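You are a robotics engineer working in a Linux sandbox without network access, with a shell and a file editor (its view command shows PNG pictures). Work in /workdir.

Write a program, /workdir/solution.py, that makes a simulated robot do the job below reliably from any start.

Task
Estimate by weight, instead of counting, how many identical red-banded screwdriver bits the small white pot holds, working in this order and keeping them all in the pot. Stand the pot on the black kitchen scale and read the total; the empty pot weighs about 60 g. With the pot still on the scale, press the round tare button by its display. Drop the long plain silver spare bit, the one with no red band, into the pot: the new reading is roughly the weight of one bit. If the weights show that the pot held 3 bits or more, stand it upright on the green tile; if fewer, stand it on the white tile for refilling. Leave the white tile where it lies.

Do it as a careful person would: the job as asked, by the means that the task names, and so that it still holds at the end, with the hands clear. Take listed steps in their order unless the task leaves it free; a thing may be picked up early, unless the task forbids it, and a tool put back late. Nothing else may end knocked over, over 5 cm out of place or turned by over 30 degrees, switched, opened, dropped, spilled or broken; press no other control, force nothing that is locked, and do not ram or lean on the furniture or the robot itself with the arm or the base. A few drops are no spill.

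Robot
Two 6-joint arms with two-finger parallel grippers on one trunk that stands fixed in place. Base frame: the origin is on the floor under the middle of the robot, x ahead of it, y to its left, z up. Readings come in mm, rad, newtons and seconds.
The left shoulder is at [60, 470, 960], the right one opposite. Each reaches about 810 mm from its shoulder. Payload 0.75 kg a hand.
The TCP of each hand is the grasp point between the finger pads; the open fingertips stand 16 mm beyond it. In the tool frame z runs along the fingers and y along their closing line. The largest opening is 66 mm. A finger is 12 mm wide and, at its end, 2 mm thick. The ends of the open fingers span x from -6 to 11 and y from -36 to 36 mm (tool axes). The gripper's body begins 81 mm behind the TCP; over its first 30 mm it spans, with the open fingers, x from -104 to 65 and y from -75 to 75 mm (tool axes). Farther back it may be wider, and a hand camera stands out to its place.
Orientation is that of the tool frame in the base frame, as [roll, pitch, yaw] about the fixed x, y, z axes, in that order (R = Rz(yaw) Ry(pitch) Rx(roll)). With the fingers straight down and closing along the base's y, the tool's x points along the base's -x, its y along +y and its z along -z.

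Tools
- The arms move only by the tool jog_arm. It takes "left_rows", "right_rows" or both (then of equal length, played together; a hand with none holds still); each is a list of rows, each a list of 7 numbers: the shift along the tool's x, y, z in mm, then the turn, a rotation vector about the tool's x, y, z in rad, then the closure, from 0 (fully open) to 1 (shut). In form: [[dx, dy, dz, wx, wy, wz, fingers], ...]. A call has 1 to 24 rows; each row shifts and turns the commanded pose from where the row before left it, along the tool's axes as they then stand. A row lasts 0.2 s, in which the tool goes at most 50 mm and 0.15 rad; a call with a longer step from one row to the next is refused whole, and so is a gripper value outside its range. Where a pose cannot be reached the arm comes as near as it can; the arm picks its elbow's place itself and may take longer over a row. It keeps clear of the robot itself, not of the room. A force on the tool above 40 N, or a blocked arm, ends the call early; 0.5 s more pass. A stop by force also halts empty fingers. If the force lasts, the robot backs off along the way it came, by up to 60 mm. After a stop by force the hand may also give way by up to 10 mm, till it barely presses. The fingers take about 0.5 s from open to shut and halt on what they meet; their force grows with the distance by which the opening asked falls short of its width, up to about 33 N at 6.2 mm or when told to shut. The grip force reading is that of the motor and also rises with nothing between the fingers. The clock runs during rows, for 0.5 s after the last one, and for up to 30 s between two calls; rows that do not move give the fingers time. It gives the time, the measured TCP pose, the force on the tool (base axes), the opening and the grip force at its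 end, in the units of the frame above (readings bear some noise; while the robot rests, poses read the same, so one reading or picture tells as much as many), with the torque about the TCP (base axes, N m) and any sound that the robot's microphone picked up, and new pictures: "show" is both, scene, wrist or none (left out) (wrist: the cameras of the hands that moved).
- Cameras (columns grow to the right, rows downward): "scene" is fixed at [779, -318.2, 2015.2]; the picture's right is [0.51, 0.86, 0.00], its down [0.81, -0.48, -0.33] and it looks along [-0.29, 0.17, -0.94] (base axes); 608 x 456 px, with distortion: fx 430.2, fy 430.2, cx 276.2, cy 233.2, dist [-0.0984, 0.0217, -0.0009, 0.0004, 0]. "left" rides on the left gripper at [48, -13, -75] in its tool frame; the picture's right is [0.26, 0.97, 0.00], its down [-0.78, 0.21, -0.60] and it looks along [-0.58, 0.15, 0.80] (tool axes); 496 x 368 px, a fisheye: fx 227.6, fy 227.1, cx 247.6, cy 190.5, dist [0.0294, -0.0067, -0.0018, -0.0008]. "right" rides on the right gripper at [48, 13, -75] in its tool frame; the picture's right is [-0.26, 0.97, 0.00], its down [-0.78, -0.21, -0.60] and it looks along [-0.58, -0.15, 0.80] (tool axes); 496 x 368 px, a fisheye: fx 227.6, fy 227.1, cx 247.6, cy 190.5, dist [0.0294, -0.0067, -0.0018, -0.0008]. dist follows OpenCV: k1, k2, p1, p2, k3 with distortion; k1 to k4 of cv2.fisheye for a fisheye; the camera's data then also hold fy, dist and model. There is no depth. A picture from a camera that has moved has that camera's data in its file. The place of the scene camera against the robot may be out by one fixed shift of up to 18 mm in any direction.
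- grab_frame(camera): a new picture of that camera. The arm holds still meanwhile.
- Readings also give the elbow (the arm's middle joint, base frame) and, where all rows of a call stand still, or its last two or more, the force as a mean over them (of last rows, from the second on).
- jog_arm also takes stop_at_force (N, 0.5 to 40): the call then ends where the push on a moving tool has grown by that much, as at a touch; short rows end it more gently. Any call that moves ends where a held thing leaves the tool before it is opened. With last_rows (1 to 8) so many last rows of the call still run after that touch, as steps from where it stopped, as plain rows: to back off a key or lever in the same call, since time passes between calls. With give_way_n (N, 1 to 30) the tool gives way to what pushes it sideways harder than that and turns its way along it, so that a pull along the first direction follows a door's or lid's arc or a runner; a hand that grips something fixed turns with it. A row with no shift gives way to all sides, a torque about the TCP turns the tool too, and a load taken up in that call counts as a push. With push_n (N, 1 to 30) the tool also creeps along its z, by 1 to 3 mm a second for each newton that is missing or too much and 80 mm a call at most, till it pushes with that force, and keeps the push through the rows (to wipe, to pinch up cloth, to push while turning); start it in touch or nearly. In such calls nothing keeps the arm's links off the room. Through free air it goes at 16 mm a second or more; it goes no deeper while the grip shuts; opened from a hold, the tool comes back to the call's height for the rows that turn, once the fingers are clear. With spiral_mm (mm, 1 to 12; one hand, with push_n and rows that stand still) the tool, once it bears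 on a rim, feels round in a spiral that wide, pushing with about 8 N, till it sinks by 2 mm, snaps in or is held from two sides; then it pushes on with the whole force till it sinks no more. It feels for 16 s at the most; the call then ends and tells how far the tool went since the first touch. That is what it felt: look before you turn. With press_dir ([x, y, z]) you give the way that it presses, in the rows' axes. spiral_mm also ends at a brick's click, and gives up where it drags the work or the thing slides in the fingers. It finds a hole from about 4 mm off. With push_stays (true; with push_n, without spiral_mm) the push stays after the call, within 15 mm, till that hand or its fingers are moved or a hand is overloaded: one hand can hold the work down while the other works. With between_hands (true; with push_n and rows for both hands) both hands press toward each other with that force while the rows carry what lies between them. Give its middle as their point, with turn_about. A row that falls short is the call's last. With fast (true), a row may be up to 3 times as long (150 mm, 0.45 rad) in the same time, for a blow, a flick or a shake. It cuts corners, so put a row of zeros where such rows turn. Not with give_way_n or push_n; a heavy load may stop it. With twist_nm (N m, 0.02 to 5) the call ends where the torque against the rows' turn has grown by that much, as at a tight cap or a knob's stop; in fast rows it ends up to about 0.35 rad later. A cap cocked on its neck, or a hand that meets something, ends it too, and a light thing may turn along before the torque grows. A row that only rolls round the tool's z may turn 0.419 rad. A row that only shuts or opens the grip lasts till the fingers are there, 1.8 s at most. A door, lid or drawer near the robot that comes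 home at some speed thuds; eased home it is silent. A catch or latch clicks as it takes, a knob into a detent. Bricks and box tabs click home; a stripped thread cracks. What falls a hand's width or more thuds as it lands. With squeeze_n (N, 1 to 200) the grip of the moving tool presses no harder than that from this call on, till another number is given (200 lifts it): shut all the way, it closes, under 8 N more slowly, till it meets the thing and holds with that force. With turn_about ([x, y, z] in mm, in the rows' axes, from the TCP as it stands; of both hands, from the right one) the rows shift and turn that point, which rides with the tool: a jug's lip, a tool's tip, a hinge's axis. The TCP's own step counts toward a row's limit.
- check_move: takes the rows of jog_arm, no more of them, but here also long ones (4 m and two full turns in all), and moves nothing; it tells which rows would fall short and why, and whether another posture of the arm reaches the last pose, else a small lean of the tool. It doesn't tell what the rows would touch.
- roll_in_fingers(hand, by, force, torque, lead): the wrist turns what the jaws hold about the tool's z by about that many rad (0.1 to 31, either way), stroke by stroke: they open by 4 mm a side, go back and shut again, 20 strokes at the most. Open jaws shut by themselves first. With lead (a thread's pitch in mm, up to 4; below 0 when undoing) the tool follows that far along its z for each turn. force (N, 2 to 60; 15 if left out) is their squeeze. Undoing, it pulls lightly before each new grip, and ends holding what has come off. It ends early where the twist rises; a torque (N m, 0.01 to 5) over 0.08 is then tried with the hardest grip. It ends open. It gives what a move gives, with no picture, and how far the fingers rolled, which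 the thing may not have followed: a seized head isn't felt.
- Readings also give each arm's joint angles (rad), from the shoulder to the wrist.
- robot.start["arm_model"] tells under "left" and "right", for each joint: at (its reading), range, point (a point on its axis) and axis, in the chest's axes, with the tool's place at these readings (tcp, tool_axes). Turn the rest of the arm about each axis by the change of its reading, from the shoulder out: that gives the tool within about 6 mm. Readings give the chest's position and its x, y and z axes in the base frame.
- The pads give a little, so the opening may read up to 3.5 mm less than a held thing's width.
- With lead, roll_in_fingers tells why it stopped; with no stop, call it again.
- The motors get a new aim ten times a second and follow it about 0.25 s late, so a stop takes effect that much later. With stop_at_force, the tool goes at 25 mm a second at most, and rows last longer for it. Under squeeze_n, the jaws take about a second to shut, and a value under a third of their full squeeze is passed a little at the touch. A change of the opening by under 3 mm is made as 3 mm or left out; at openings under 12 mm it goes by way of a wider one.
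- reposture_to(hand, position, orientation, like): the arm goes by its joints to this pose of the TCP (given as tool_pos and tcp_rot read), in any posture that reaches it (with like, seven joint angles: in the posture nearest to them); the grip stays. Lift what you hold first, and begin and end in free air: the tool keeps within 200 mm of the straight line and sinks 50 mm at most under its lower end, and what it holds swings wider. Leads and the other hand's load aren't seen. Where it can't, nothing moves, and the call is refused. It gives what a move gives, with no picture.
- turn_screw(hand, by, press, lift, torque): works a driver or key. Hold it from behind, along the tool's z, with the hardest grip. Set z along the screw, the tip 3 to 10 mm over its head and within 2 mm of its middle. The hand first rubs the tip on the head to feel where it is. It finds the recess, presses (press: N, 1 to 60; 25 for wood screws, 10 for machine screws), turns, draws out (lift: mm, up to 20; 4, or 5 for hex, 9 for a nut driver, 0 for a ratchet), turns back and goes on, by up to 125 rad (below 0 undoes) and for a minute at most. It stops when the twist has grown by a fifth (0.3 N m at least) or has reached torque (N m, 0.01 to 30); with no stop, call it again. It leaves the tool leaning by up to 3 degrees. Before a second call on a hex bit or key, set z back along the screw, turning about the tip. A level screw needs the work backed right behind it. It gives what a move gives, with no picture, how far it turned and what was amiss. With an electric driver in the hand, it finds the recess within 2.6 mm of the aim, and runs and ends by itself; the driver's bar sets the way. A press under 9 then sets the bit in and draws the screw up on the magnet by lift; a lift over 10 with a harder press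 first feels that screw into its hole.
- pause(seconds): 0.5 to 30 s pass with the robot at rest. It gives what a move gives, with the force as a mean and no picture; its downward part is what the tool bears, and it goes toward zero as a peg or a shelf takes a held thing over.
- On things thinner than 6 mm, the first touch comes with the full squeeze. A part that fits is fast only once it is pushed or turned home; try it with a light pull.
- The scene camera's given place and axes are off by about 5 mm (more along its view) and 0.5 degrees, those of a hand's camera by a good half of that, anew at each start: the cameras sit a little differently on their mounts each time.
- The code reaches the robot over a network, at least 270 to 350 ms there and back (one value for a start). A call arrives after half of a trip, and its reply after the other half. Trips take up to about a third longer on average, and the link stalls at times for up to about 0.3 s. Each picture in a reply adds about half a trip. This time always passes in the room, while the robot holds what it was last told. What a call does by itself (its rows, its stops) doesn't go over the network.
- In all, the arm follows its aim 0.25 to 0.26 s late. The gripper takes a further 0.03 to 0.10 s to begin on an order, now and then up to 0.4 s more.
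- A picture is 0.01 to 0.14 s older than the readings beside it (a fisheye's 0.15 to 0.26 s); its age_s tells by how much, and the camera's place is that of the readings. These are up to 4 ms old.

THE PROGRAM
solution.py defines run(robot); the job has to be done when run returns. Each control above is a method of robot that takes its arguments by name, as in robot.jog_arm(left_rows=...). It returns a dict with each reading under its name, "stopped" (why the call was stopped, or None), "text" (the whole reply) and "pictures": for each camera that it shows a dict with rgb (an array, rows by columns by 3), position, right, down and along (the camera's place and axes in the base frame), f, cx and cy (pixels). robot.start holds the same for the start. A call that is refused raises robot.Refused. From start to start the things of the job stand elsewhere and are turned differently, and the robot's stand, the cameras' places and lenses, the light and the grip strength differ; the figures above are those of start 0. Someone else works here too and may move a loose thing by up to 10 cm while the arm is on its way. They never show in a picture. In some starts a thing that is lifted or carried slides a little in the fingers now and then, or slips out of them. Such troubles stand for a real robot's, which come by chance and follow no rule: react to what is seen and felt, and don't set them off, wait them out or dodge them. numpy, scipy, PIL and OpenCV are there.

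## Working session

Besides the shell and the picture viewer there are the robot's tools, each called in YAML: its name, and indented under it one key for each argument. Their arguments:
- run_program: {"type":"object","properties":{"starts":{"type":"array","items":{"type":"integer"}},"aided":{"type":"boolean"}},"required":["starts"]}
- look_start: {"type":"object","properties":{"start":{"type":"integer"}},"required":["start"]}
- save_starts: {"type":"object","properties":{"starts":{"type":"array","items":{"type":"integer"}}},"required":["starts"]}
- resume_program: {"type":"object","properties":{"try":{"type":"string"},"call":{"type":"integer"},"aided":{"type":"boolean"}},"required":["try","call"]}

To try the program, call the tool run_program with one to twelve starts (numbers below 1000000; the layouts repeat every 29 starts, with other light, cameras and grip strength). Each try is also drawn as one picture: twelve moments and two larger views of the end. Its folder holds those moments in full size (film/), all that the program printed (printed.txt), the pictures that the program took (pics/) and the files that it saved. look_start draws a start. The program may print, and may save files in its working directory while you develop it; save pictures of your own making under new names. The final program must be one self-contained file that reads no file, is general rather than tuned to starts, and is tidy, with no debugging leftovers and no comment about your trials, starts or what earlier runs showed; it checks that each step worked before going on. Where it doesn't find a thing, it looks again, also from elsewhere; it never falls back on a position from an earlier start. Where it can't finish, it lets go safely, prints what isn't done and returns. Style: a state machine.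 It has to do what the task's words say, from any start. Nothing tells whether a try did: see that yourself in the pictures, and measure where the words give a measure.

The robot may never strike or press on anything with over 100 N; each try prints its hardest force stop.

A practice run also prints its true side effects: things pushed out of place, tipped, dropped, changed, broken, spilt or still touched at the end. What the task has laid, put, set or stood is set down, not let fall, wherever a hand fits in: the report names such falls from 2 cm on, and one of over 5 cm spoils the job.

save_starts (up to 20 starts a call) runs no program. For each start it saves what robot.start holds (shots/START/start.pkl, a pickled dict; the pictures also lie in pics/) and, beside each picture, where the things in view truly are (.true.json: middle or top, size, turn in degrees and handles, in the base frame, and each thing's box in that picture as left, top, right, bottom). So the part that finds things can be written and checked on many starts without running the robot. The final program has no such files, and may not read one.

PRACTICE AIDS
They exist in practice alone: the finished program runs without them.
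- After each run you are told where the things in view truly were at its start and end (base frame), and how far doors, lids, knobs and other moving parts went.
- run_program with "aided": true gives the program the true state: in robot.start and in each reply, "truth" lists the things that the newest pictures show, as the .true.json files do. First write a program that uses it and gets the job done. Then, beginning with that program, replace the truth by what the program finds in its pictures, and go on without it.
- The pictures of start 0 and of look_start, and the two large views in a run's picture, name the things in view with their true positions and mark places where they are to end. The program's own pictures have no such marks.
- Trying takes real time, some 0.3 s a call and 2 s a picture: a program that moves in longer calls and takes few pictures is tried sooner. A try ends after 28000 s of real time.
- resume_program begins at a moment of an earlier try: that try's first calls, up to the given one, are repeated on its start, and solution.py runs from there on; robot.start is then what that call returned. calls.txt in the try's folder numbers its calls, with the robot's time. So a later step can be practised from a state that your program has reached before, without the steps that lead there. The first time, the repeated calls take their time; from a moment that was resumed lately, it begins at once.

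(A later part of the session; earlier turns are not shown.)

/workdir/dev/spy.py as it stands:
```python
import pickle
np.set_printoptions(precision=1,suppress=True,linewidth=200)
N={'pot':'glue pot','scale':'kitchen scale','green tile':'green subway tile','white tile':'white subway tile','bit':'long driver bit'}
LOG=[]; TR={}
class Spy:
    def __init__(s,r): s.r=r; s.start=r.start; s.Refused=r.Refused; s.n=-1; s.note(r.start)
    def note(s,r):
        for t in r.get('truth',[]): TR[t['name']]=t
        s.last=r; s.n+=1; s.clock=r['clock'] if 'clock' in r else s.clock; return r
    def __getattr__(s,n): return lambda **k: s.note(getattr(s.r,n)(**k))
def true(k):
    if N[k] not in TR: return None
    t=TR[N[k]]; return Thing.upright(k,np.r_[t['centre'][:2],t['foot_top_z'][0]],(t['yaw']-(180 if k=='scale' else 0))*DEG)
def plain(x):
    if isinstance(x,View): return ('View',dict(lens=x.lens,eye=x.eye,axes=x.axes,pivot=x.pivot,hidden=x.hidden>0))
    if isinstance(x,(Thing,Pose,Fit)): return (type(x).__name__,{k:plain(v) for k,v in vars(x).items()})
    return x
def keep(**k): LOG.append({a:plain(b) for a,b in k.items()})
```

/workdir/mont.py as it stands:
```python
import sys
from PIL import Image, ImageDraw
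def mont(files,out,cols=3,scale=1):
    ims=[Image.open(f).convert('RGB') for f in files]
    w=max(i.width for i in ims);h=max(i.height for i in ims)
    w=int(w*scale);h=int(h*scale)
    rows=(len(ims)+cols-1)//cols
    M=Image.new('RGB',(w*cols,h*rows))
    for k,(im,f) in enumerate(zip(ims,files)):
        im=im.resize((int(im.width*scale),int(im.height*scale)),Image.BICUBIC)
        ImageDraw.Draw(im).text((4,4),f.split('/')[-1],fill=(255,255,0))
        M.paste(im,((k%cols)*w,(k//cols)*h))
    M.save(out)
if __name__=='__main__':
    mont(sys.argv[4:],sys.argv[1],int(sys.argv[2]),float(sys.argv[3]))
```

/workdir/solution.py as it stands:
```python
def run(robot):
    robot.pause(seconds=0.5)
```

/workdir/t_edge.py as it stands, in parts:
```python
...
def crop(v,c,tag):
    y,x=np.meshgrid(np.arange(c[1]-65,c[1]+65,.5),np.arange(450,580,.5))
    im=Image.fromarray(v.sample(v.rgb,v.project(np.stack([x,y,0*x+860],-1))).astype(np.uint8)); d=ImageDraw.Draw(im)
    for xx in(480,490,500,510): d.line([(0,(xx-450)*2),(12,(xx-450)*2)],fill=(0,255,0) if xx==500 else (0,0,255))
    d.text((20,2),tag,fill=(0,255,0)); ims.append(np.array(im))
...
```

resume_program:
  try: "051_start70103"
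  call: 12

```text
start 70103: the program ran to its end; ended at 34 s after 1 calls; force stops 0; side effects: glue pot is still touched; picture: runs/053_start70103/film.png
truly, at the start (base frame, mm): glue pot middle [680.0, -300.0, 885.0], turned -20.0 degrees; kitchen scale pan top [654.0, -98.0, 878.0], turned 180.0 degrees; kitchen scale tare button middle [599.0, 6.0, 879.0], slid to -0.0 (shut 0.0, open 2.0); long driver bit middle [560.0, -368.0, 863.0], turned -4.0 degrees; green subway tile middle [624.0, 177.0, 864.0], turned 3.0 degrees; white subway tile middle [569.0, -503.0, 864.0], turned 113.0 degrees
truly, at the end (base frame, mm): glue pot middle [678.0, -299.0, 886.0], turned -22.0 degrees; kitchen scale pan top [654.0, -98.0, 878.0], turned 180.0 degrees; kitchen scale tare button middle [599.0, 6.0, 879.0], slid to -0.0 (shut 0.0, open 2.0); long driver bit middle [560.0, -368.0, 863.0], turned -4.0 degrees; green subway tile middle [624.0, 177.0, 864.0], turned 3.0 degrees; white subway tile middle [569.0, -503.0, 864.0], turned 113.0 degrees; kitchen scale middle [654.0, -80.0, 869.0], turned 180.0 degrees; maple rail middle [850.0, -80.0, 869.0], turned -90.0 degrees; pink string line middle [780.0, -509.0, 862.0]; trim bench right drawer middle [681.0, -477.0, 719.0], slid to 0.0 (shut 0.0, open 360.0); trim bench middle drawer middle [681.0, -50.0, 719.0], slid to 0.0 (shut 0.0, open 360.0); glue tray middle [1030.0, -180.0, 867.0], turned -90.0 degrees; patched panel middle [620.0, 480.0, 869.0], turned -90.0 degrees; glue brush middle [1060.0, -348.0, 868.0], turned -90.0 degrees; plastic glue scraper middle [920.0, 80.0, 867.0], turned 0.0 degrees
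truly, parts that move: kitchen scale tare button slides from 0 (shut) to 2 (open) mm: -0 at the start, -0 to -0 on the way, -0 at the end; trim bench middle drawer slides from 0 (shut) to 360 (open) mm: 0 at the start, 0 to 0 on the way, 0 at the end; trim bench right drawer slides from 0 (shut) to 360 (open) mm: 0 at the start, 0 to 0 on the way, 0 at the end
```

resume_program:
  try: "051_start70103"
  call: 13

```text
start 70103: the program ran to its end; ended at 36 s after 1 calls; force stops 0; side effects: glue pot is still touched; picture: runs/054_start70103/film.png
truly, at the start (base frame, mm): glue pot middle [680.0, -300.0, 885.0], turned -20.0 degrees; kitchen scale pan top [654.0, -98.0, 878.0], turned 180.0 degrees; kitchen scale tare button middle [599.0, 6.0, 879.0], slid to -0.0 (shut 0.0, open 2.0); long driver bit middle [560.0, -368.0, 863.0], turned -4.0 degrees; green subway tile middle [624.0, 177.0, 864.0], turned 3.0 degrees; white subway tile middle [569.0, -503.0, 864.0], turned 113.0 degrees
truly, at the end (base frame, mm): glue pot middle [675.0, -297.0, 927.0], turned -22.0 degrees; kitchen scale pan top [654.0, -98.0, 878.0], turned 180.0 degrees; kitchen scale tare button middle [599.0, 6.0, 879.0], slid to -0.0 (shut 0.0, open 2.0); long driver bit middle [560.0, -368.0, 863.0], turned -4.0 degrees; green subway tile middle [624.0, 177.0, 864.0], turned 3.0 degrees; white subway tile middle [569.0, -503.0, 864.0], turned 113.0 degrees; kitchen scale middle [654.0, -80.0, 869.0], turned 180.0 degrees; maple rail middle [850.0, -80.0, 869.0], turned -90.0 degrees; pink string line middle [780.0, -509.0, 862.0]; trim bench right drawer middle [681.0, -477.0, 719.0], slid to 0.0 (shut 0.0, open 360.0); trim bench middle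 drawer middle [681.0, -50.0, 719.0], slid to 0.0 (shut 0.0, open 360.0); glue tray middle [1030.0, -180.0, 867.0], turned -90.0 degrees; patched panel middle [620.0, 480.0, 869.0], turned -90.0 degrees; glue brush middle [1060.0, -348.0, 868.0], turned -90.0 degrees; plastic glue scraper middle [920.0, 80.0, 867.0], turned 0.0 degrees
truly, parts that move: kitchen scale tare button slides from 0 (shut) to 2 (open) mm: -0 at the start, -0 to -0 on the way, -0 at the end; trim bench right drawer slides from 0 (shut) to 360 (open) mm: 0 at the start, 0 to 0 on the way, 0 at the end; trim bench middle drawer slides from 0 (shut) to 360 (open) mm: 0 at the start, 0 to 0 on the way, 0 at the end
```

resume_program:
  try: "051_start70103"
  call: 10

```text
start 70103: the program ran to its end; ended at 31 s after 1 calls; force stops 0; side effects: none; picture: runs/055_start70103/film.png
truly, at the start (base frame, mm): glue pot middle [680.0, -300.0, 885.0], turned -20.0 degrees; kitchen scale pan top [654.0, -98.0, 878.0], turned 180.0 degrees; kitchen scale tare button middle [599.0, 6.0, 879.0], slid to -0.0 (shut 0.0, open 2.0); long driver bit middle [560.0, -368.0, 863.0], turned -4.0 degrees; green subway tile middle [624.0, 177.0, 864.0], turned 3.0 degrees; white subway tile middle [569.0, -503.0, 864.0], turned 113.0 degrees
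truly, at the end (base frame, mm): glue pot middle [680.0, -300.0, 885.0], turned -20.0 degrees; kitchen scale pan top [654.0, -98.0, 878.0], turned 180.0 degrees; kitchen scale tare button middle [599.0, 6.0, 879.0], slid to -0.0 (shut 0.0, open 2.0); long driver bit middle [560.0, -368.0, 863.0], turned -4.0 degrees; green subway tile middle [624.0, 177.0, 864.0], turned 3.0 degrees; white subway tile middle [569.0, -503.0, 864.0], turned 113.0 degrees; kitchen scale middle [654.0, -80.0, 869.0], turned 180.0 degrees; maple rail middle [850.0, -80.0, 869.0], turned -90.0 degrees; pink string line middle [780.0, -509.0, 862.0]; trim bench right drawer middle [681.0, -477.0, 719.0], slid to 0.0 (shut 0.0, open 360.0); trim bench middle drawer middle [681.0, -50.0, 719.0], slid to 0.0 (shut 0.0, open 360.0); glue tray middle [1030.0, -180.0, 867.0], turned -90.0 degrees; patched panel middle [620.0, 480.0, 869.0], turned -90.0 degrees; glue brush middle [1060.0, -348.0, 868.0], turned -90.0 degrees; plastic glue scraper middle [920.0, 80.0, 867.0], turned 0.0 degrees
truly, parts that move: kitchen scale tare button slides from 0 (shut) to 2 (open) mm: -0 at the start, -0 to -0 on the way, -0 at the end; trim bench middle drawer slides from 0 (shut) to 360 (open) mm: 0 at the start, 0 to 0 on the way, 0 at the end; trim bench right drawer slides from 0 (shut) to 360 (open) mm: 0 at the start, 0 to 0 on the way, 0 at the end
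```

resume_program:
  try: "051_start70103"
  call: 15

```text
start 70103: the program ran to its end; ended at 41 s after 1 calls; force stops 0; side effects: glue pot is still touched; picture: runs/056_start70103/film.png
truly, at the start (base frame, mm): glue pot middle [680.0, -300.0, 885.0], turned -20.0 degrees; kitchen scale pan top [654.0, -98.0, 878.0], turned 180.0 degrees; kitchen scale tare button middle [599.0, 6.0, 879.0], slid to -0.0 (shut 0.0, open 2.0); long driver bit middle [560.0, -368.0, 863.0], turned -4.0 degrees; green subway tile middle [624.0, 177.0, 864.0], turned 3.0 degrees; white subway tile middle [569.0, -503.0, 864.0], turned 113.0 degrees
truly, at the end (base frame, mm): glue pot middle [635.0, -112.0, 936.0], turned -7.0 degrees; kitchen scale tare button middle [599.0, 6.0, 879.0], slid to -0.0 (shut 0.0, open 2.0); long driver bit middle [560.0, -368.0, 863.0], turned -4.0 degrees; green subway tile middle [624.0, 177.0, 864.0], turned 3.0 degrees; white subway tile middle [569.0, -503.0, 864.0], turned 113.0 degrees; kitchen scale middle [654.0, -80.0, 869.0], turned 180.0 degrees; trim bench middle drawer middle [681.0, -50.0, 719.0], slid to 0.0 (shut 0.0, open 360.0); maple rail middle [850.0, -80.0, 869.0], turned -90.0 degrees; plastic glue scraper middle [920.0, 80.0, 867.0], turned 0.0 degrees; blue pipe stub middle [820.0, 220.0, 905.0], turned -90.0 degrees; patched panel middle [620.0, 480.0, 869.0], turned -90.0 degrees; glue tray middle [1030.0, -180.0, 867.0], turned -90.0 degrees
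truly, parts that move: kitchen scale tare button slides from 0 (shut) to 2 (open) mm: -0 at the start, -0 to -0 on the way, -0 at the end; trim bench right drawer slides from 0 (shut) to 360 (open) mm: 0 at the start, 0 to 0 on the way, 0 at the end; trim bench middle drawer slides from 0 (shut) to 360 (open) mm: 0 at the start, 0 to 0 on the way, 0 at the end
```

resume_program:
  try: "051_start70103"
  call: 22

```text
start 70103: the program ran to its end; ended at 50 s after 1 calls; force stops 0; side effects: glue pot is still touched; picture: runs/057_start70103/film.png
truly, at the start (base frame, mm): glue pot middle [680.0, -300.0, 885.0], turned -20.0 degrees; kitchen scale pan top [654.0, -98.0, 878.0], turned 180.0 degrees; kitchen scale tare button middle [599.0, 6.0, 879.0], slid to -0.0 (shut 0.0, open 2.0); long driver bit middle [560.0, -368.0, 863.0], turned -4.0 degrees; green subway tile middle [624.0, 177.0, 864.0], turned 3.0 degrees; white subway tile middle [569.0, -503.0, 864.0], turned 113.0 degrees
truly, at the end (base frame, mm): glue pot middle [638.0, -109.0, 908.0], turned -7.0 degrees; kitchen scale pan top [654.0, -98.0, 878.0], turned -180.0 degrees; kitchen scale tare button middle [599.0, 6.0, 879.0], slid to -0.0 (shut 0.0, open 2.0); long driver bit middle [560.0, -368.0, 863.0], turned -4.0 degrees; green subway tile middle [624.0, 177.0, 864.0], turned 3.0 degrees; white subway tile middle [569.0, -503.0, 864.0], turned 113.0 degrees; kitchen scale middle [654.0, -80.0, 869.0], turned -180.0 degrees; trim bench middle drawer middle [681.0, -50.0, 719.0], slid to 0.0 (shut 0.0, open 360.0); maple rail middle [850.0, -80.0, 869.0], turned -90.0 degrees; plastic glue scraper middle [920.0, 80.0, 867.0], turned 0.0 degrees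; blue pipe stub middle [820.0, 220.0, 905.0], turned -90.0 degrees; patched panel middle [620.0, 480.0, 869.0], turned -90.0 degrees; glue tray middle [1030.0, -180.0, 867.0], turned -90.0 degrees
truly, parts that move: kitchen scale tare button slides from 0 (shut) to 2 (open) mm: -0 at the start, -0 to -0 on the way, -0 at the end; trim bench right drawer slides from 0 (shut) to 360 (open) mm: 0 at the start, 0 to 0 on the way, 0 at the end; trim bench middle drawer slides from 0 (shut) to 360 (open) mm: 0 at the start, 0 to 0 on the way, 0 at the end
```

resume_program:
  try: "051_start70103"
  call: 23

```text
start 70103: the program ran to its end; ended at 53 s after 1 calls; force stops 0; side effects: none; picture: runs/058_start70103/film.png
truly, at the start (base frame, mm): glue pot middle [680.0, -300.0, 885.0], turned -20.0 degrees; kitchen scale pan top [654.0, -98.0, 878.0], turned 180.0 degrees; kitchen scale tare button middle [599.0, 6.0, 879.0], slid to -0.0 (shut 0.0, open 2.0); long driver bit middle [560.0, -368.0, 863.0], turned -4.0 degrees; green subway tile middle [624.0, 177.0, 864.0], turned 3.0 degrees; white subway tile middle [569.0, -503.0, 864.0], turned 113.0 degrees
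truly, at the end (base frame, mm): glue pot middle [638.0, -110.0, 903.0], turned -6.0 degrees; kitchen scale tare button middle [599.0, 6.0, 879.0], slid to -0.0 (shut 0.0, open 2.0); long driver bit middle [560.0, -368.0, 863.0], turned -4.0 degrees; green subway tile middle [624.0, 177.0, 864.0], turned 3.0 degrees; white subway tile middle [569.0, -503.0, 864.0], turned 113.0 degrees; driver bit middle [633.0, -98.0, 891.0], turned -6.0 degrees; driver bit middle [631.0, -109.0, 891.0], turned -7.0 degrees; driver bit middle [630.0, -120.0, 891.0], turned -6.0 degrees; kitchen scale middle [654.0, -80.0, 869.0], turned -180.0 degrees; trim bench middle drawer middle [681.0, -50.0, 719.0], slid to 0.0 (shut 0.0, open 360.0); maple rail middle [850.0, -80.0, 869.0], turned -90.0 degrees; plastic glue scraper middle [920.0, 80.0, 867.0], turned 0.0 degrees; blue pipe stub middle [820.0, 220.0, 905.0], turned -90.0 degrees; patched panel middle [620.0, 480.0, 869.0], turned -90.0 degrees; glue tray middle [1030.0, -180.0, 867.0], turned -90.0 degrees
truly, parts that move: kitchen scale tare button slides from 0 (shut) to 2 (open) mm: -0 at the start, -0 to -0 on the way, -0 at the end; trim bench middle drawer slides from 0 (shut) to 360 (open) mm: 0 at the start, 0 to 0 on the way, 0 at the end
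```

resume_program:
  try: "051_start70103"
  call: 24

```text
start 70103: the program ran to its end; ended at 54 s after 1 calls; force stops 0; side effects: none; picture: runs/059_start70103/film.png
truly, at the start (base frame, mm): glue pot middle [680.0, -300.0, 885.0], turned -20.0 degrees; kitchen scale pan top [654.0, -98.0, 878.0], turned 180.0 degrees; kitchen scale tare button middle [599.0, 6.0, 879.0], slid to -0.0 (shut 0.0, open 2.0); long driver bit middle [560.0, -368.0, 863.0], turned -4.0 degrees; green subway tile middle [624.0, 177.0, 864.0], turned 3.0 degrees; white subway tile middle [569.0, -503.0, 864.0], turned 113.0 degrees
truly, at the end (base frame, mm): glue pot middle [638.0, -110.0, 903.0], turned -6.0 degrees; kitchen scale pan top [654.0, -98.0, 878.0], turned -180.0 degrees; kitchen scale tare button middle [599.0, 6.0, 879.0], slid to -0.0 (shut 0.0, open 2.0); long driver bit middle [560.0, -368.0, 863.0], turned -4.0 degrees; green subway tile middle [624.0, 177.0, 864.0], turned 3.0 degrees; white subway tile middle [569.0, -503.0, 864.0], turned 113.0 degrees; driver bit middle [633.0, -98.0, 891.0], turned -6.0 degrees; driver bit middle [631.0, -109.0, 891.0], turned -7.0 degrees; driver bit middle [630.0, -120.0, 891.0], turned -6.0 degrees; driver bit middle [633.0, -98.0, 885.0], turned -6.0 degrees; driver bit middle [631.0, -109.0, 885.0], turned -7.0 degrees; kitchen scale middle [654.0, -80.0, 869.0], turned -180.0 degrees; trim bench middle drawer middle [681.0, -50.0, 719.0], slid to 0.0 (shut 0.0, open 360.0); maple rail middle [850.0, -80.0, 869.0], turned -90.0 degrees; plastic glue scraper middle [920.0, 80.0, 867.0], turned 0.0 degrees; blue pipe stub middle [820.0, 220.0, 905.0], turned -90.0 degrees
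truly, parts that move: kitchen scale tare button slides from 0 (shut) to 2 (open) mm: -0 at the start, -0 to -0 on the way, -0 at the end; trim bench middle drawer slides from 0 (shut) to 360 (open) mm: 0 at the start, 0 to 0 on the way, 0 at the end
```

resume_program:
  try: "051_start70103"
  call: 25

```text
start 70103: the program ran to its end; ended at 56 s after 1 calls; force stops 0; side effects: none; picture: runs/060_start70103/film.png
truly, at the start (base frame, mm): glue pot middle [680.0, -300.0, 885.0], turned -20.0 degrees; kitchen scale pan top [654.0, -98.0, 878.0], turned 180.0 degrees; kitchen scale tare button middle [599.0, 6.0, 879.0], slid to -0.0 (shut 0.0, open 2.0); long driver bit middle [560.0, -368.0, 863.0], turned -4.0 degrees; green subway tile middle [624.0, 177.0, 864.0], turned 3.0 degrees; white subway tile middle [569.0, -503.0, 864.0], turned 113.0 degrees
truly, at the end (base frame, mm): glue pot middle [638.0, -110.0, 903.0], turned -6.0 degrees; kitchen scale pan top [654.0, -98.0, 878.0], turned -180.0 degrees; kitchen scale tare button middle [599.0, 6.0, 879.0], slid to -0.0 (shut 0.0, open 2.0); long driver bit middle [560.0, -368.0, 863.0], turned -4.0 degrees; green subway tile middle [624.0, 177.0, 864.0], turned 3.0 degrees; white subway tile middle [569.0, -503.0, 864.0], turned 113.0 degrees; driver bit middle [630.0, -120.0, 891.0], turned -6.0 degrees; driver bit middle [631.0, -109.0, 891.0], turned -7.0 degrees; driver bit middle [633.0, -98.0, 891.0], turned -6.0 degrees; driver bit middle [631.0, -109.0, 885.0], turned -7.0 degrees; driver bit middle [633.0, -98.0, 885.0], turned -6.0 degrees; kitchen scale middle [654.0, -80.0, 869.0], turned -180.0 degrees; maple rail middle [850.0, -80.0, 869.0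], turned -90.0 degrees; trim bench middle drawer middle [681.0, -50.0, 719.0], slid to 0.0 (shut 0.0, open 360.0); patched panel middle [620.0, 480.0, 869.0], turned -90.0 degrees; plastic glue scraper middle [920.0, 80.0, 867.0], turned 0.0 degrees
truly, parts that move: kitchen scale tare button slides from 0 (shut) to 2 (open) mm: -0 at the start, -0 to -0 on the way, -0 at the end; trim bench middle drawer slides from 0 (shut) to 360 (open) mm: 0 at the start, 0 to 0 on the way, 0 at the end
```

resume_program:
  try: "051_start70103"
  call: 29

```text
start 70103: the program ran to its end; ended at 64 s after 1 calls; force stops 0; side effects: none; picture: runs/061_start70103/film.png
truly, at the start (base frame, mm): glue pot middle [680.0, -300.0, 885.0], turned -20.0 degrees; kitchen scale pan top [654.0, -98.0, 878.0], turned 180.0 degrees; kitchen scale tare button middle [599.0, 6.0, 879.0], slid to -0.0 (shut 0.0, open 2.0); long driver bit middle [560.0, -368.0, 863.0], turned -4.0 degrees; green subway tile middle [624.0, 177.0, 864.0], turned 3.0 degrees; white subway tile middle [569.0, -503.0, 864.0], turned 113.0 degrees
truly, at the end (base frame, mm): glue pot middle [638.0, -110.0, 903.0], turned -6.0 degrees; kitchen scale pan top [654.0, -98.0, 878.0], turned -180.0 degrees; kitchen scale tare button middle [599.0, 6.0, 879.0], slid to -0.0 (shut 0.0, open 2.0); long driver bit middle [560.0, -368.0, 863.0], turned -4.0 degrees; green subway tile middle [624.0, 177.0, 864.0], turned 3.0 degrees; white subway tile middle [569.0, -503.0, 864.0], turned 113.0 degrees; patched panel middle [620.0, 480.0, 869.0], turned -90.0 degrees
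truly, parts that move: kitchen scale tare button slides from 0 (shut) to 2 (open) mm: -0 at the start, -0 to -0 on the way, -0 at the end; trim bench middle drawer slides from 0 (shut) to 360 (open) mm: 0 at the start, 0 to 0 on the way, 0 at the end
```

```bash
cd /workdir && ls runs/052_start70103 runs/052_start70103/film runs/052_start70103/pics; P=runs/051_start70103/pics; python3 mont.py /tmp/m1.png 3 1.0 $P/033_right.png $P/039_left.png $P/041_left.png runs/061_start70103/film/11* runs/052_start70103/film/11* runs/051_start70103/film/04*; cat $P/039_left.json
```

```text
runs/052_start70103:
calls.txt
film
film.png
pics
printed.txt
solution.py

runs/052_start70103/film:
00_0s.png
01_20s.png
02_27s.png
03_27s.png
04_32s.png
05_40s.png
06_46s.png
07_51s.png
08_58s.png
09_58s.png
10_68s.png
11_70s.png

runs/052_start70103/pics:
040_left.json
040_left.png
{"position": [501.6, 52.4, 991.8], "right": [0.5249, 0.8289, -0.1935], "down": [0.18, 0.1141, 0.977], "along": [0.8319, -0.5477, -0.0893], "f": 227.6, "cx": 247.6, "cy": 190.5, "fy": 227.1, "dist": [0.0294, -0.0067, -0.0018, -0.0008], "model": "fisheye", "age_s": 0.245}
```

View /tmp/m1.png

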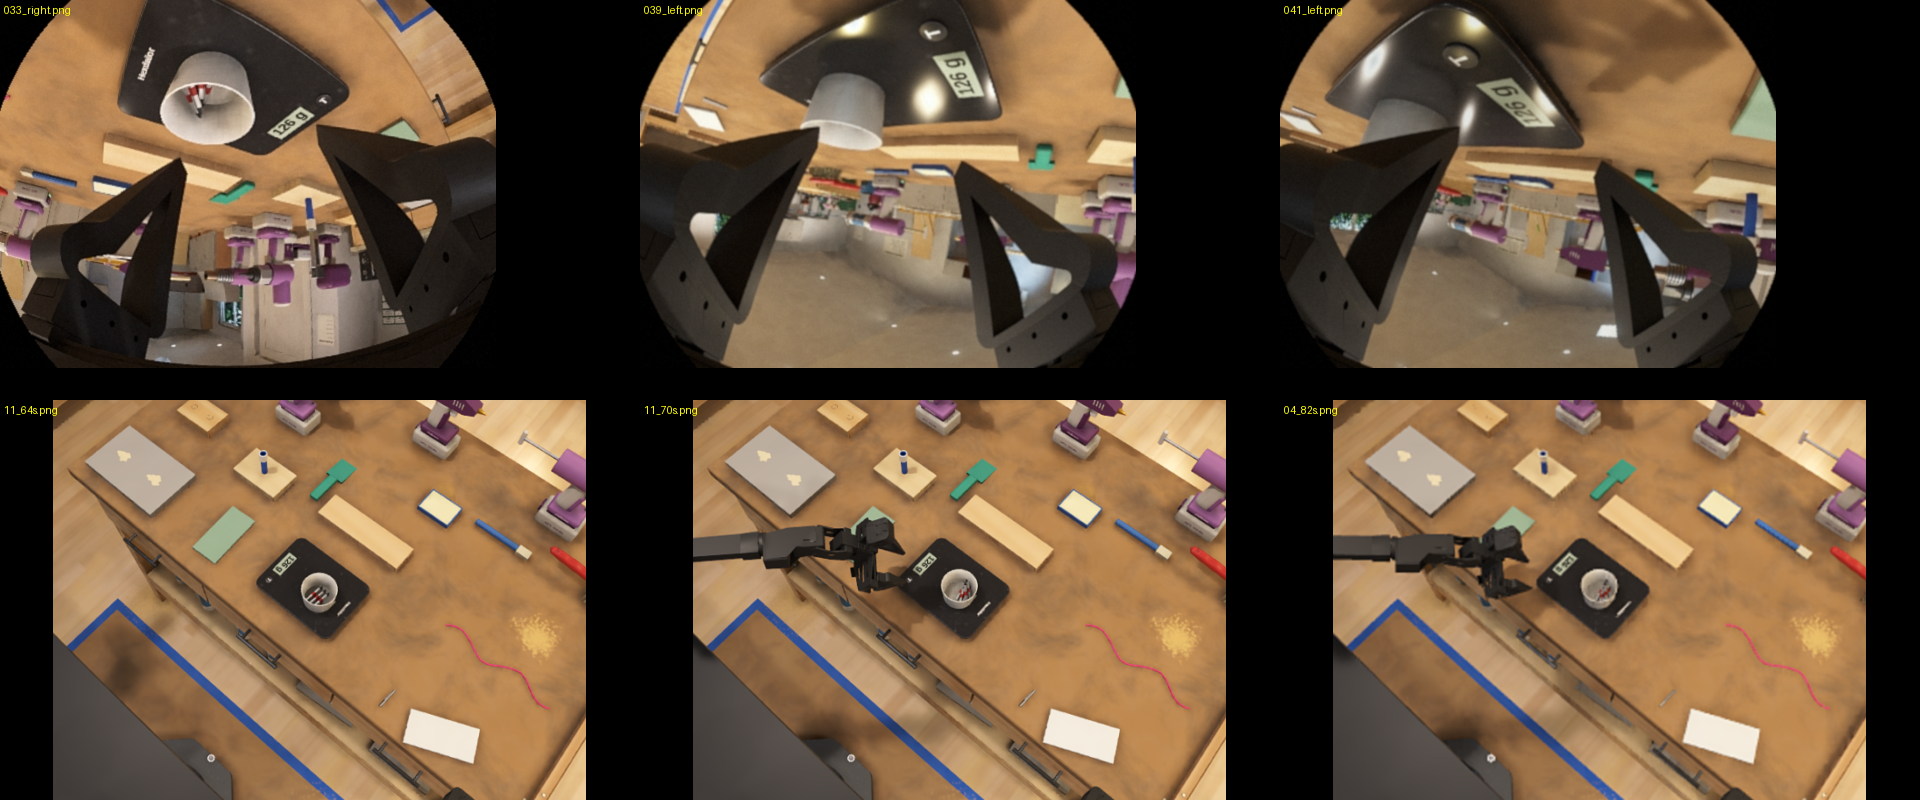

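```bash
cd /workdir && ls runs/056_start70103/film runs/057_start70103/film runs/061_start70103/film runs/05[4-9]_start70103/pics; python3 - <<'EOF'
from PIL import Image, ImageDraw
import glob
rows=[]
for d in ['051','052','061']:
    fs=sorted(glob.glob(f'runs/{d}_start70103/film/*.png'))
    print(d,[f.split('/')[-1] for f in fs], Image.open(fs[0]).size)
M=Image.new('RGB',(6*300,4*300))
for r,d in enumerate(['052','061']):
    fs=sorted(glob.glob(f'runs/{d}_start70103/film/*.png'))
    for k,f in enumerate(fs):
        im=Image.open(f).convert('RGB'); 
        x0=(im.width-533)//2
        box=(x0+215,140,x0+375,300) 
        im=im.crop(box).resize((300,300),Image.BICUBIC); ImageDraw.Draw(im).text((3,3),d+' '+f.split('/')[-1],fill=(255,255,0))
        M.paste(im,((k%6)*300,(2*r+k//6)*300))
M.save('/tmp/m1.png')
EOF
```

```text
runs/056_start70103/film:
00_30s.png
01_30s.png
02_30s.png
03_40s.png
04_40s.png
05_40s.png
06_40s.png
07_40s.png
08_40s.png
09_41s.png
10_41s.png
11_41s.png

runs/057_start70103/film:
00_30s.png
01_30s.png
02_40s.png
03_40s.png
04_40s.png
05_40s.png
06_46s.png
07_46s.png
08_46s.png
09_46s.png
10_50s.png
11_50s.png

runs/061_start70103/film:
00_47s.png
01_47s.png
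02_53s.png
03_53s.png
04_53s.png
05_58s.png
06_58s.png
07_64s.png
08_64s.png
09_64s.png
10_64s.png
11_64s.png
051 ['00_0s.png', '01_27s.png', '02_46s.png', '03_58s.png', '04_82s.png', '05_99s.png', '06_125s.png', '07_150s.png', '08_183s.png', '09_203s.png', '10_243s.png', '11_278s.png'] (640, 400)
052 ['00_0s.png', '01_20s.png', '02_27s.png', '03_27s.png', '04_32s.png', '05_40s.png', '06_46s.png', '07_51s.png', '08_58s.png', '09_58s.png', '10_68s.png', '11_70s.png'] (640, 400)
061 ['00_47s.png', '01_47s.png', '02_53s.png', '03_53s.png', '04_53s.png', '05_58s.png', '06_58s.png', '07_64s.png', '08_64s.png', '09_64s.png', '10_64s.png', '11_64s.png'] (640, 400)ls: cannot access 'runs/05[4-9]_start70103/pics': No such file or directory
```

View /tmp/m1.png

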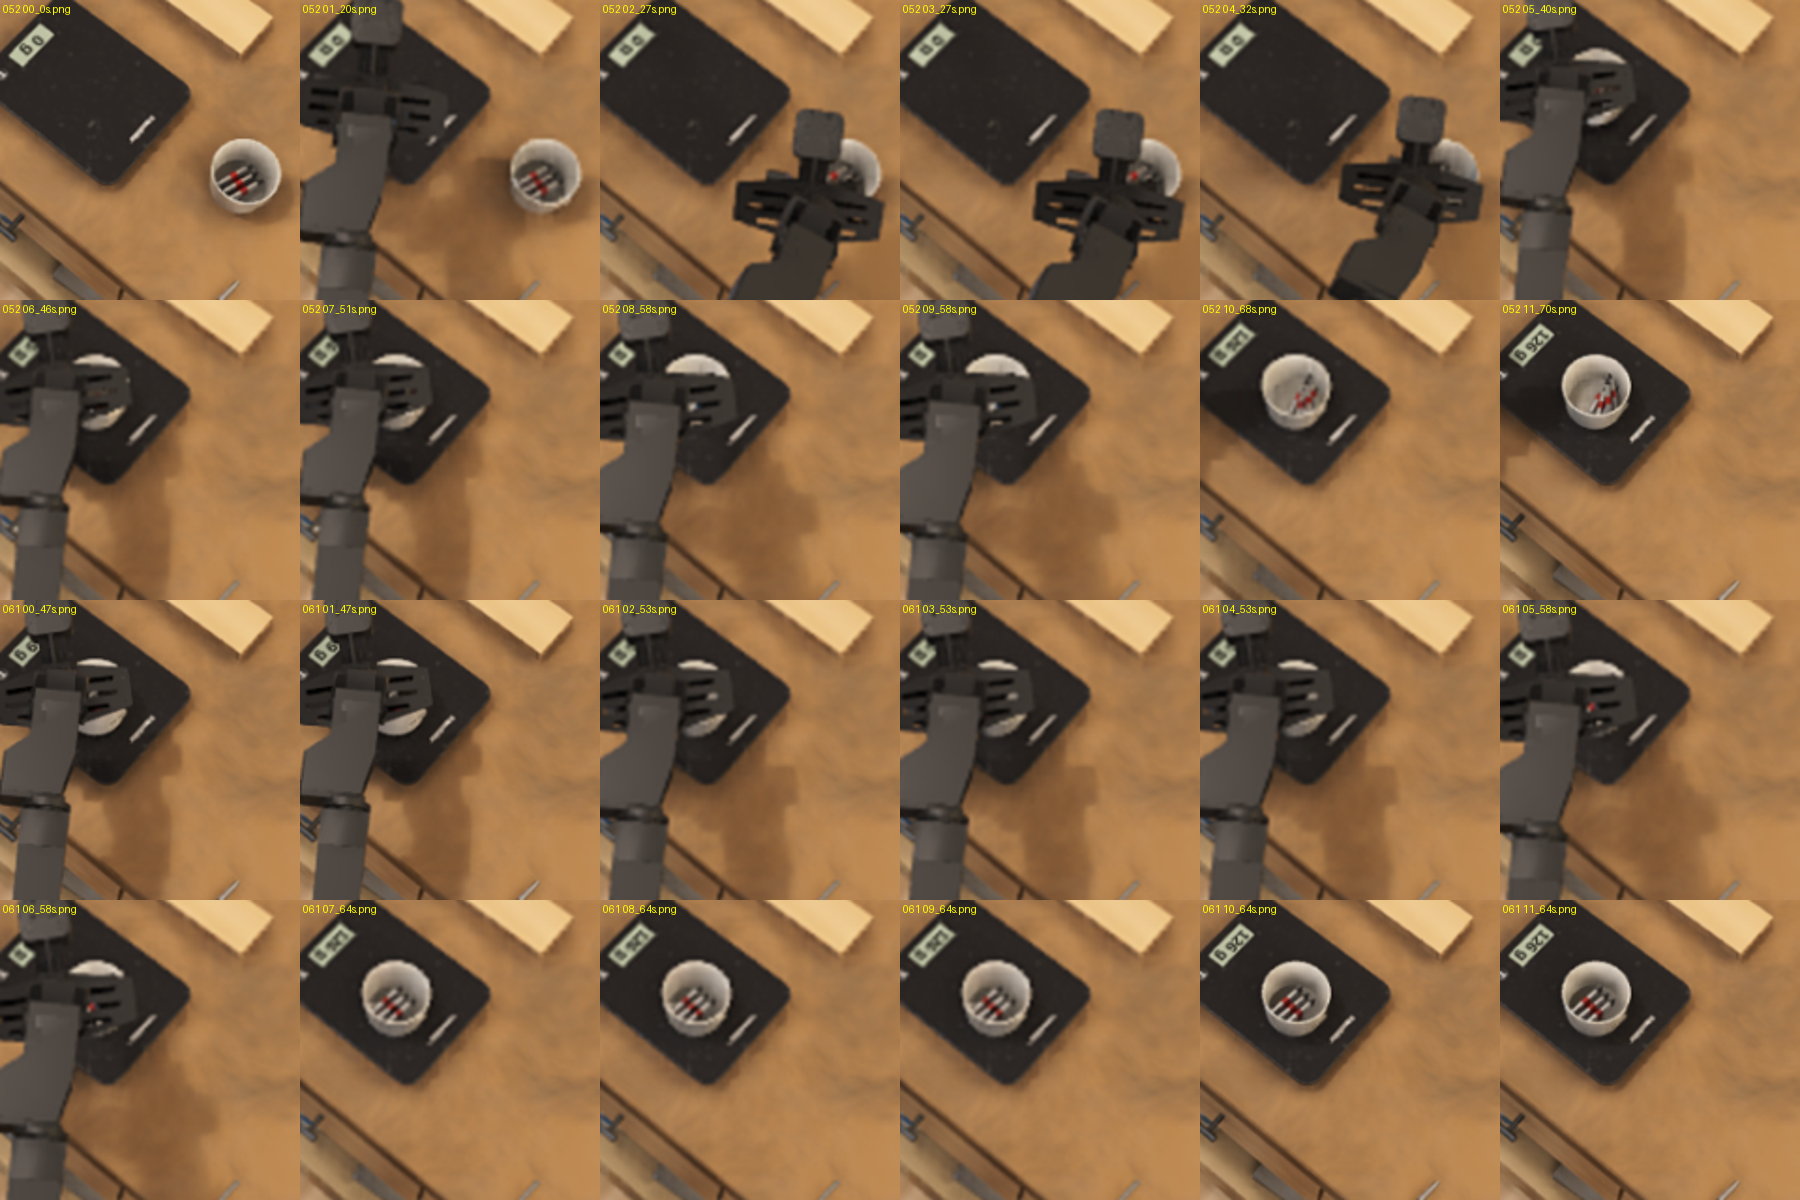

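```bash
cd /workdir && cat devbuild.sh build.sh; ls; cat dev*.py 2>/dev/null | head -120; grep -l "sliding\|slipped" runs/0[3-5]*/printed.txt | while read f; do echo "$f: $(grep -h 'slid\|slipped' $f | cut -c1-110 | tr '\n' '|')"; done
```

```text
#!/bin/bash
cd /workdir; { echo; echo "import sys"; cat dev/spy.py dev/wrap.py $1; echo; } > /tmp/x.py; ./build.sh /tmp/x.py; python -c "import solution"
#!/bin/bash
# build.sh [extra file]: concatenates the parts into solution.py
cd /workdir; cat src/[a-z]_*.py $1 > solution.py
__pycache__
an1.py
an10.py
an11.py
an2.py
an3.py
an4.py
an5.py
an6.py
an7.py
an8.py
an9.py
build.sh
cal.pkl
cal.py
cal2.py
dev
devbuild.sh
ed.py
fing.py
fing2.py
fuzz.py
geo.py
glyph.pkl
gs.pkl
kin.py
lib.py
mock.py
mont.py
ocr1.py
ocr2.py
ocr3.py
pic.py
pics
runs
shots
show.py
solution.py
src
start0
t1.py
t10.py
t11.py
t12.py
t13.py
t14.py
t15.py
t16.py
t17.py
t18.py
t19.py
t2.py
t20.py
t21.py
t22.py
t23.py
t24.py
t25.py
t26.py
t27.py
t28.py
t29.py
t3.py
t30.py
t31.py
t32.py
t4.py
t5.py
t6.py
t7.py
t8.py
t9.py
t_bit.py
t_bit2.py
t_bit3.py
t_edge.py
t_green.py
t_grip.py
t_ocr.py
t_pot.py
t_scale.py
t_scene.py
tab.py
runs/030_start19/printed.txt: [160] Setback while trying to drop the spare bit into the pot: the bit slipped out of the fingers.|
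runs/030_start20/printed.txt: [163] Setback while trying to drop the spare bit into the pot: the bit slipped out of the fingers.|
runs/030_start26/printed.txt: [181] Setback while trying to drop the spare bit into the pot: the bit slipped out of the fingers.|
runs/030_start28/printed.txt: [146] Setback while trying to drop the spare bit into the pot: the bit slipped out of the fingers.|
runs/031_start2031/printed.txt: Setback while trying to stand the pot on the scale: the pot is sliding out of the fingers.|
runs/050_start51815/printed.txt: Setback while trying to stand the pot on the scale: the pot is sliding out of the fingers.|
runs/050_start56895/printed.txt: Setback while trying to stand the pot on the scale: the pot is sliding out of the fingers.|
```

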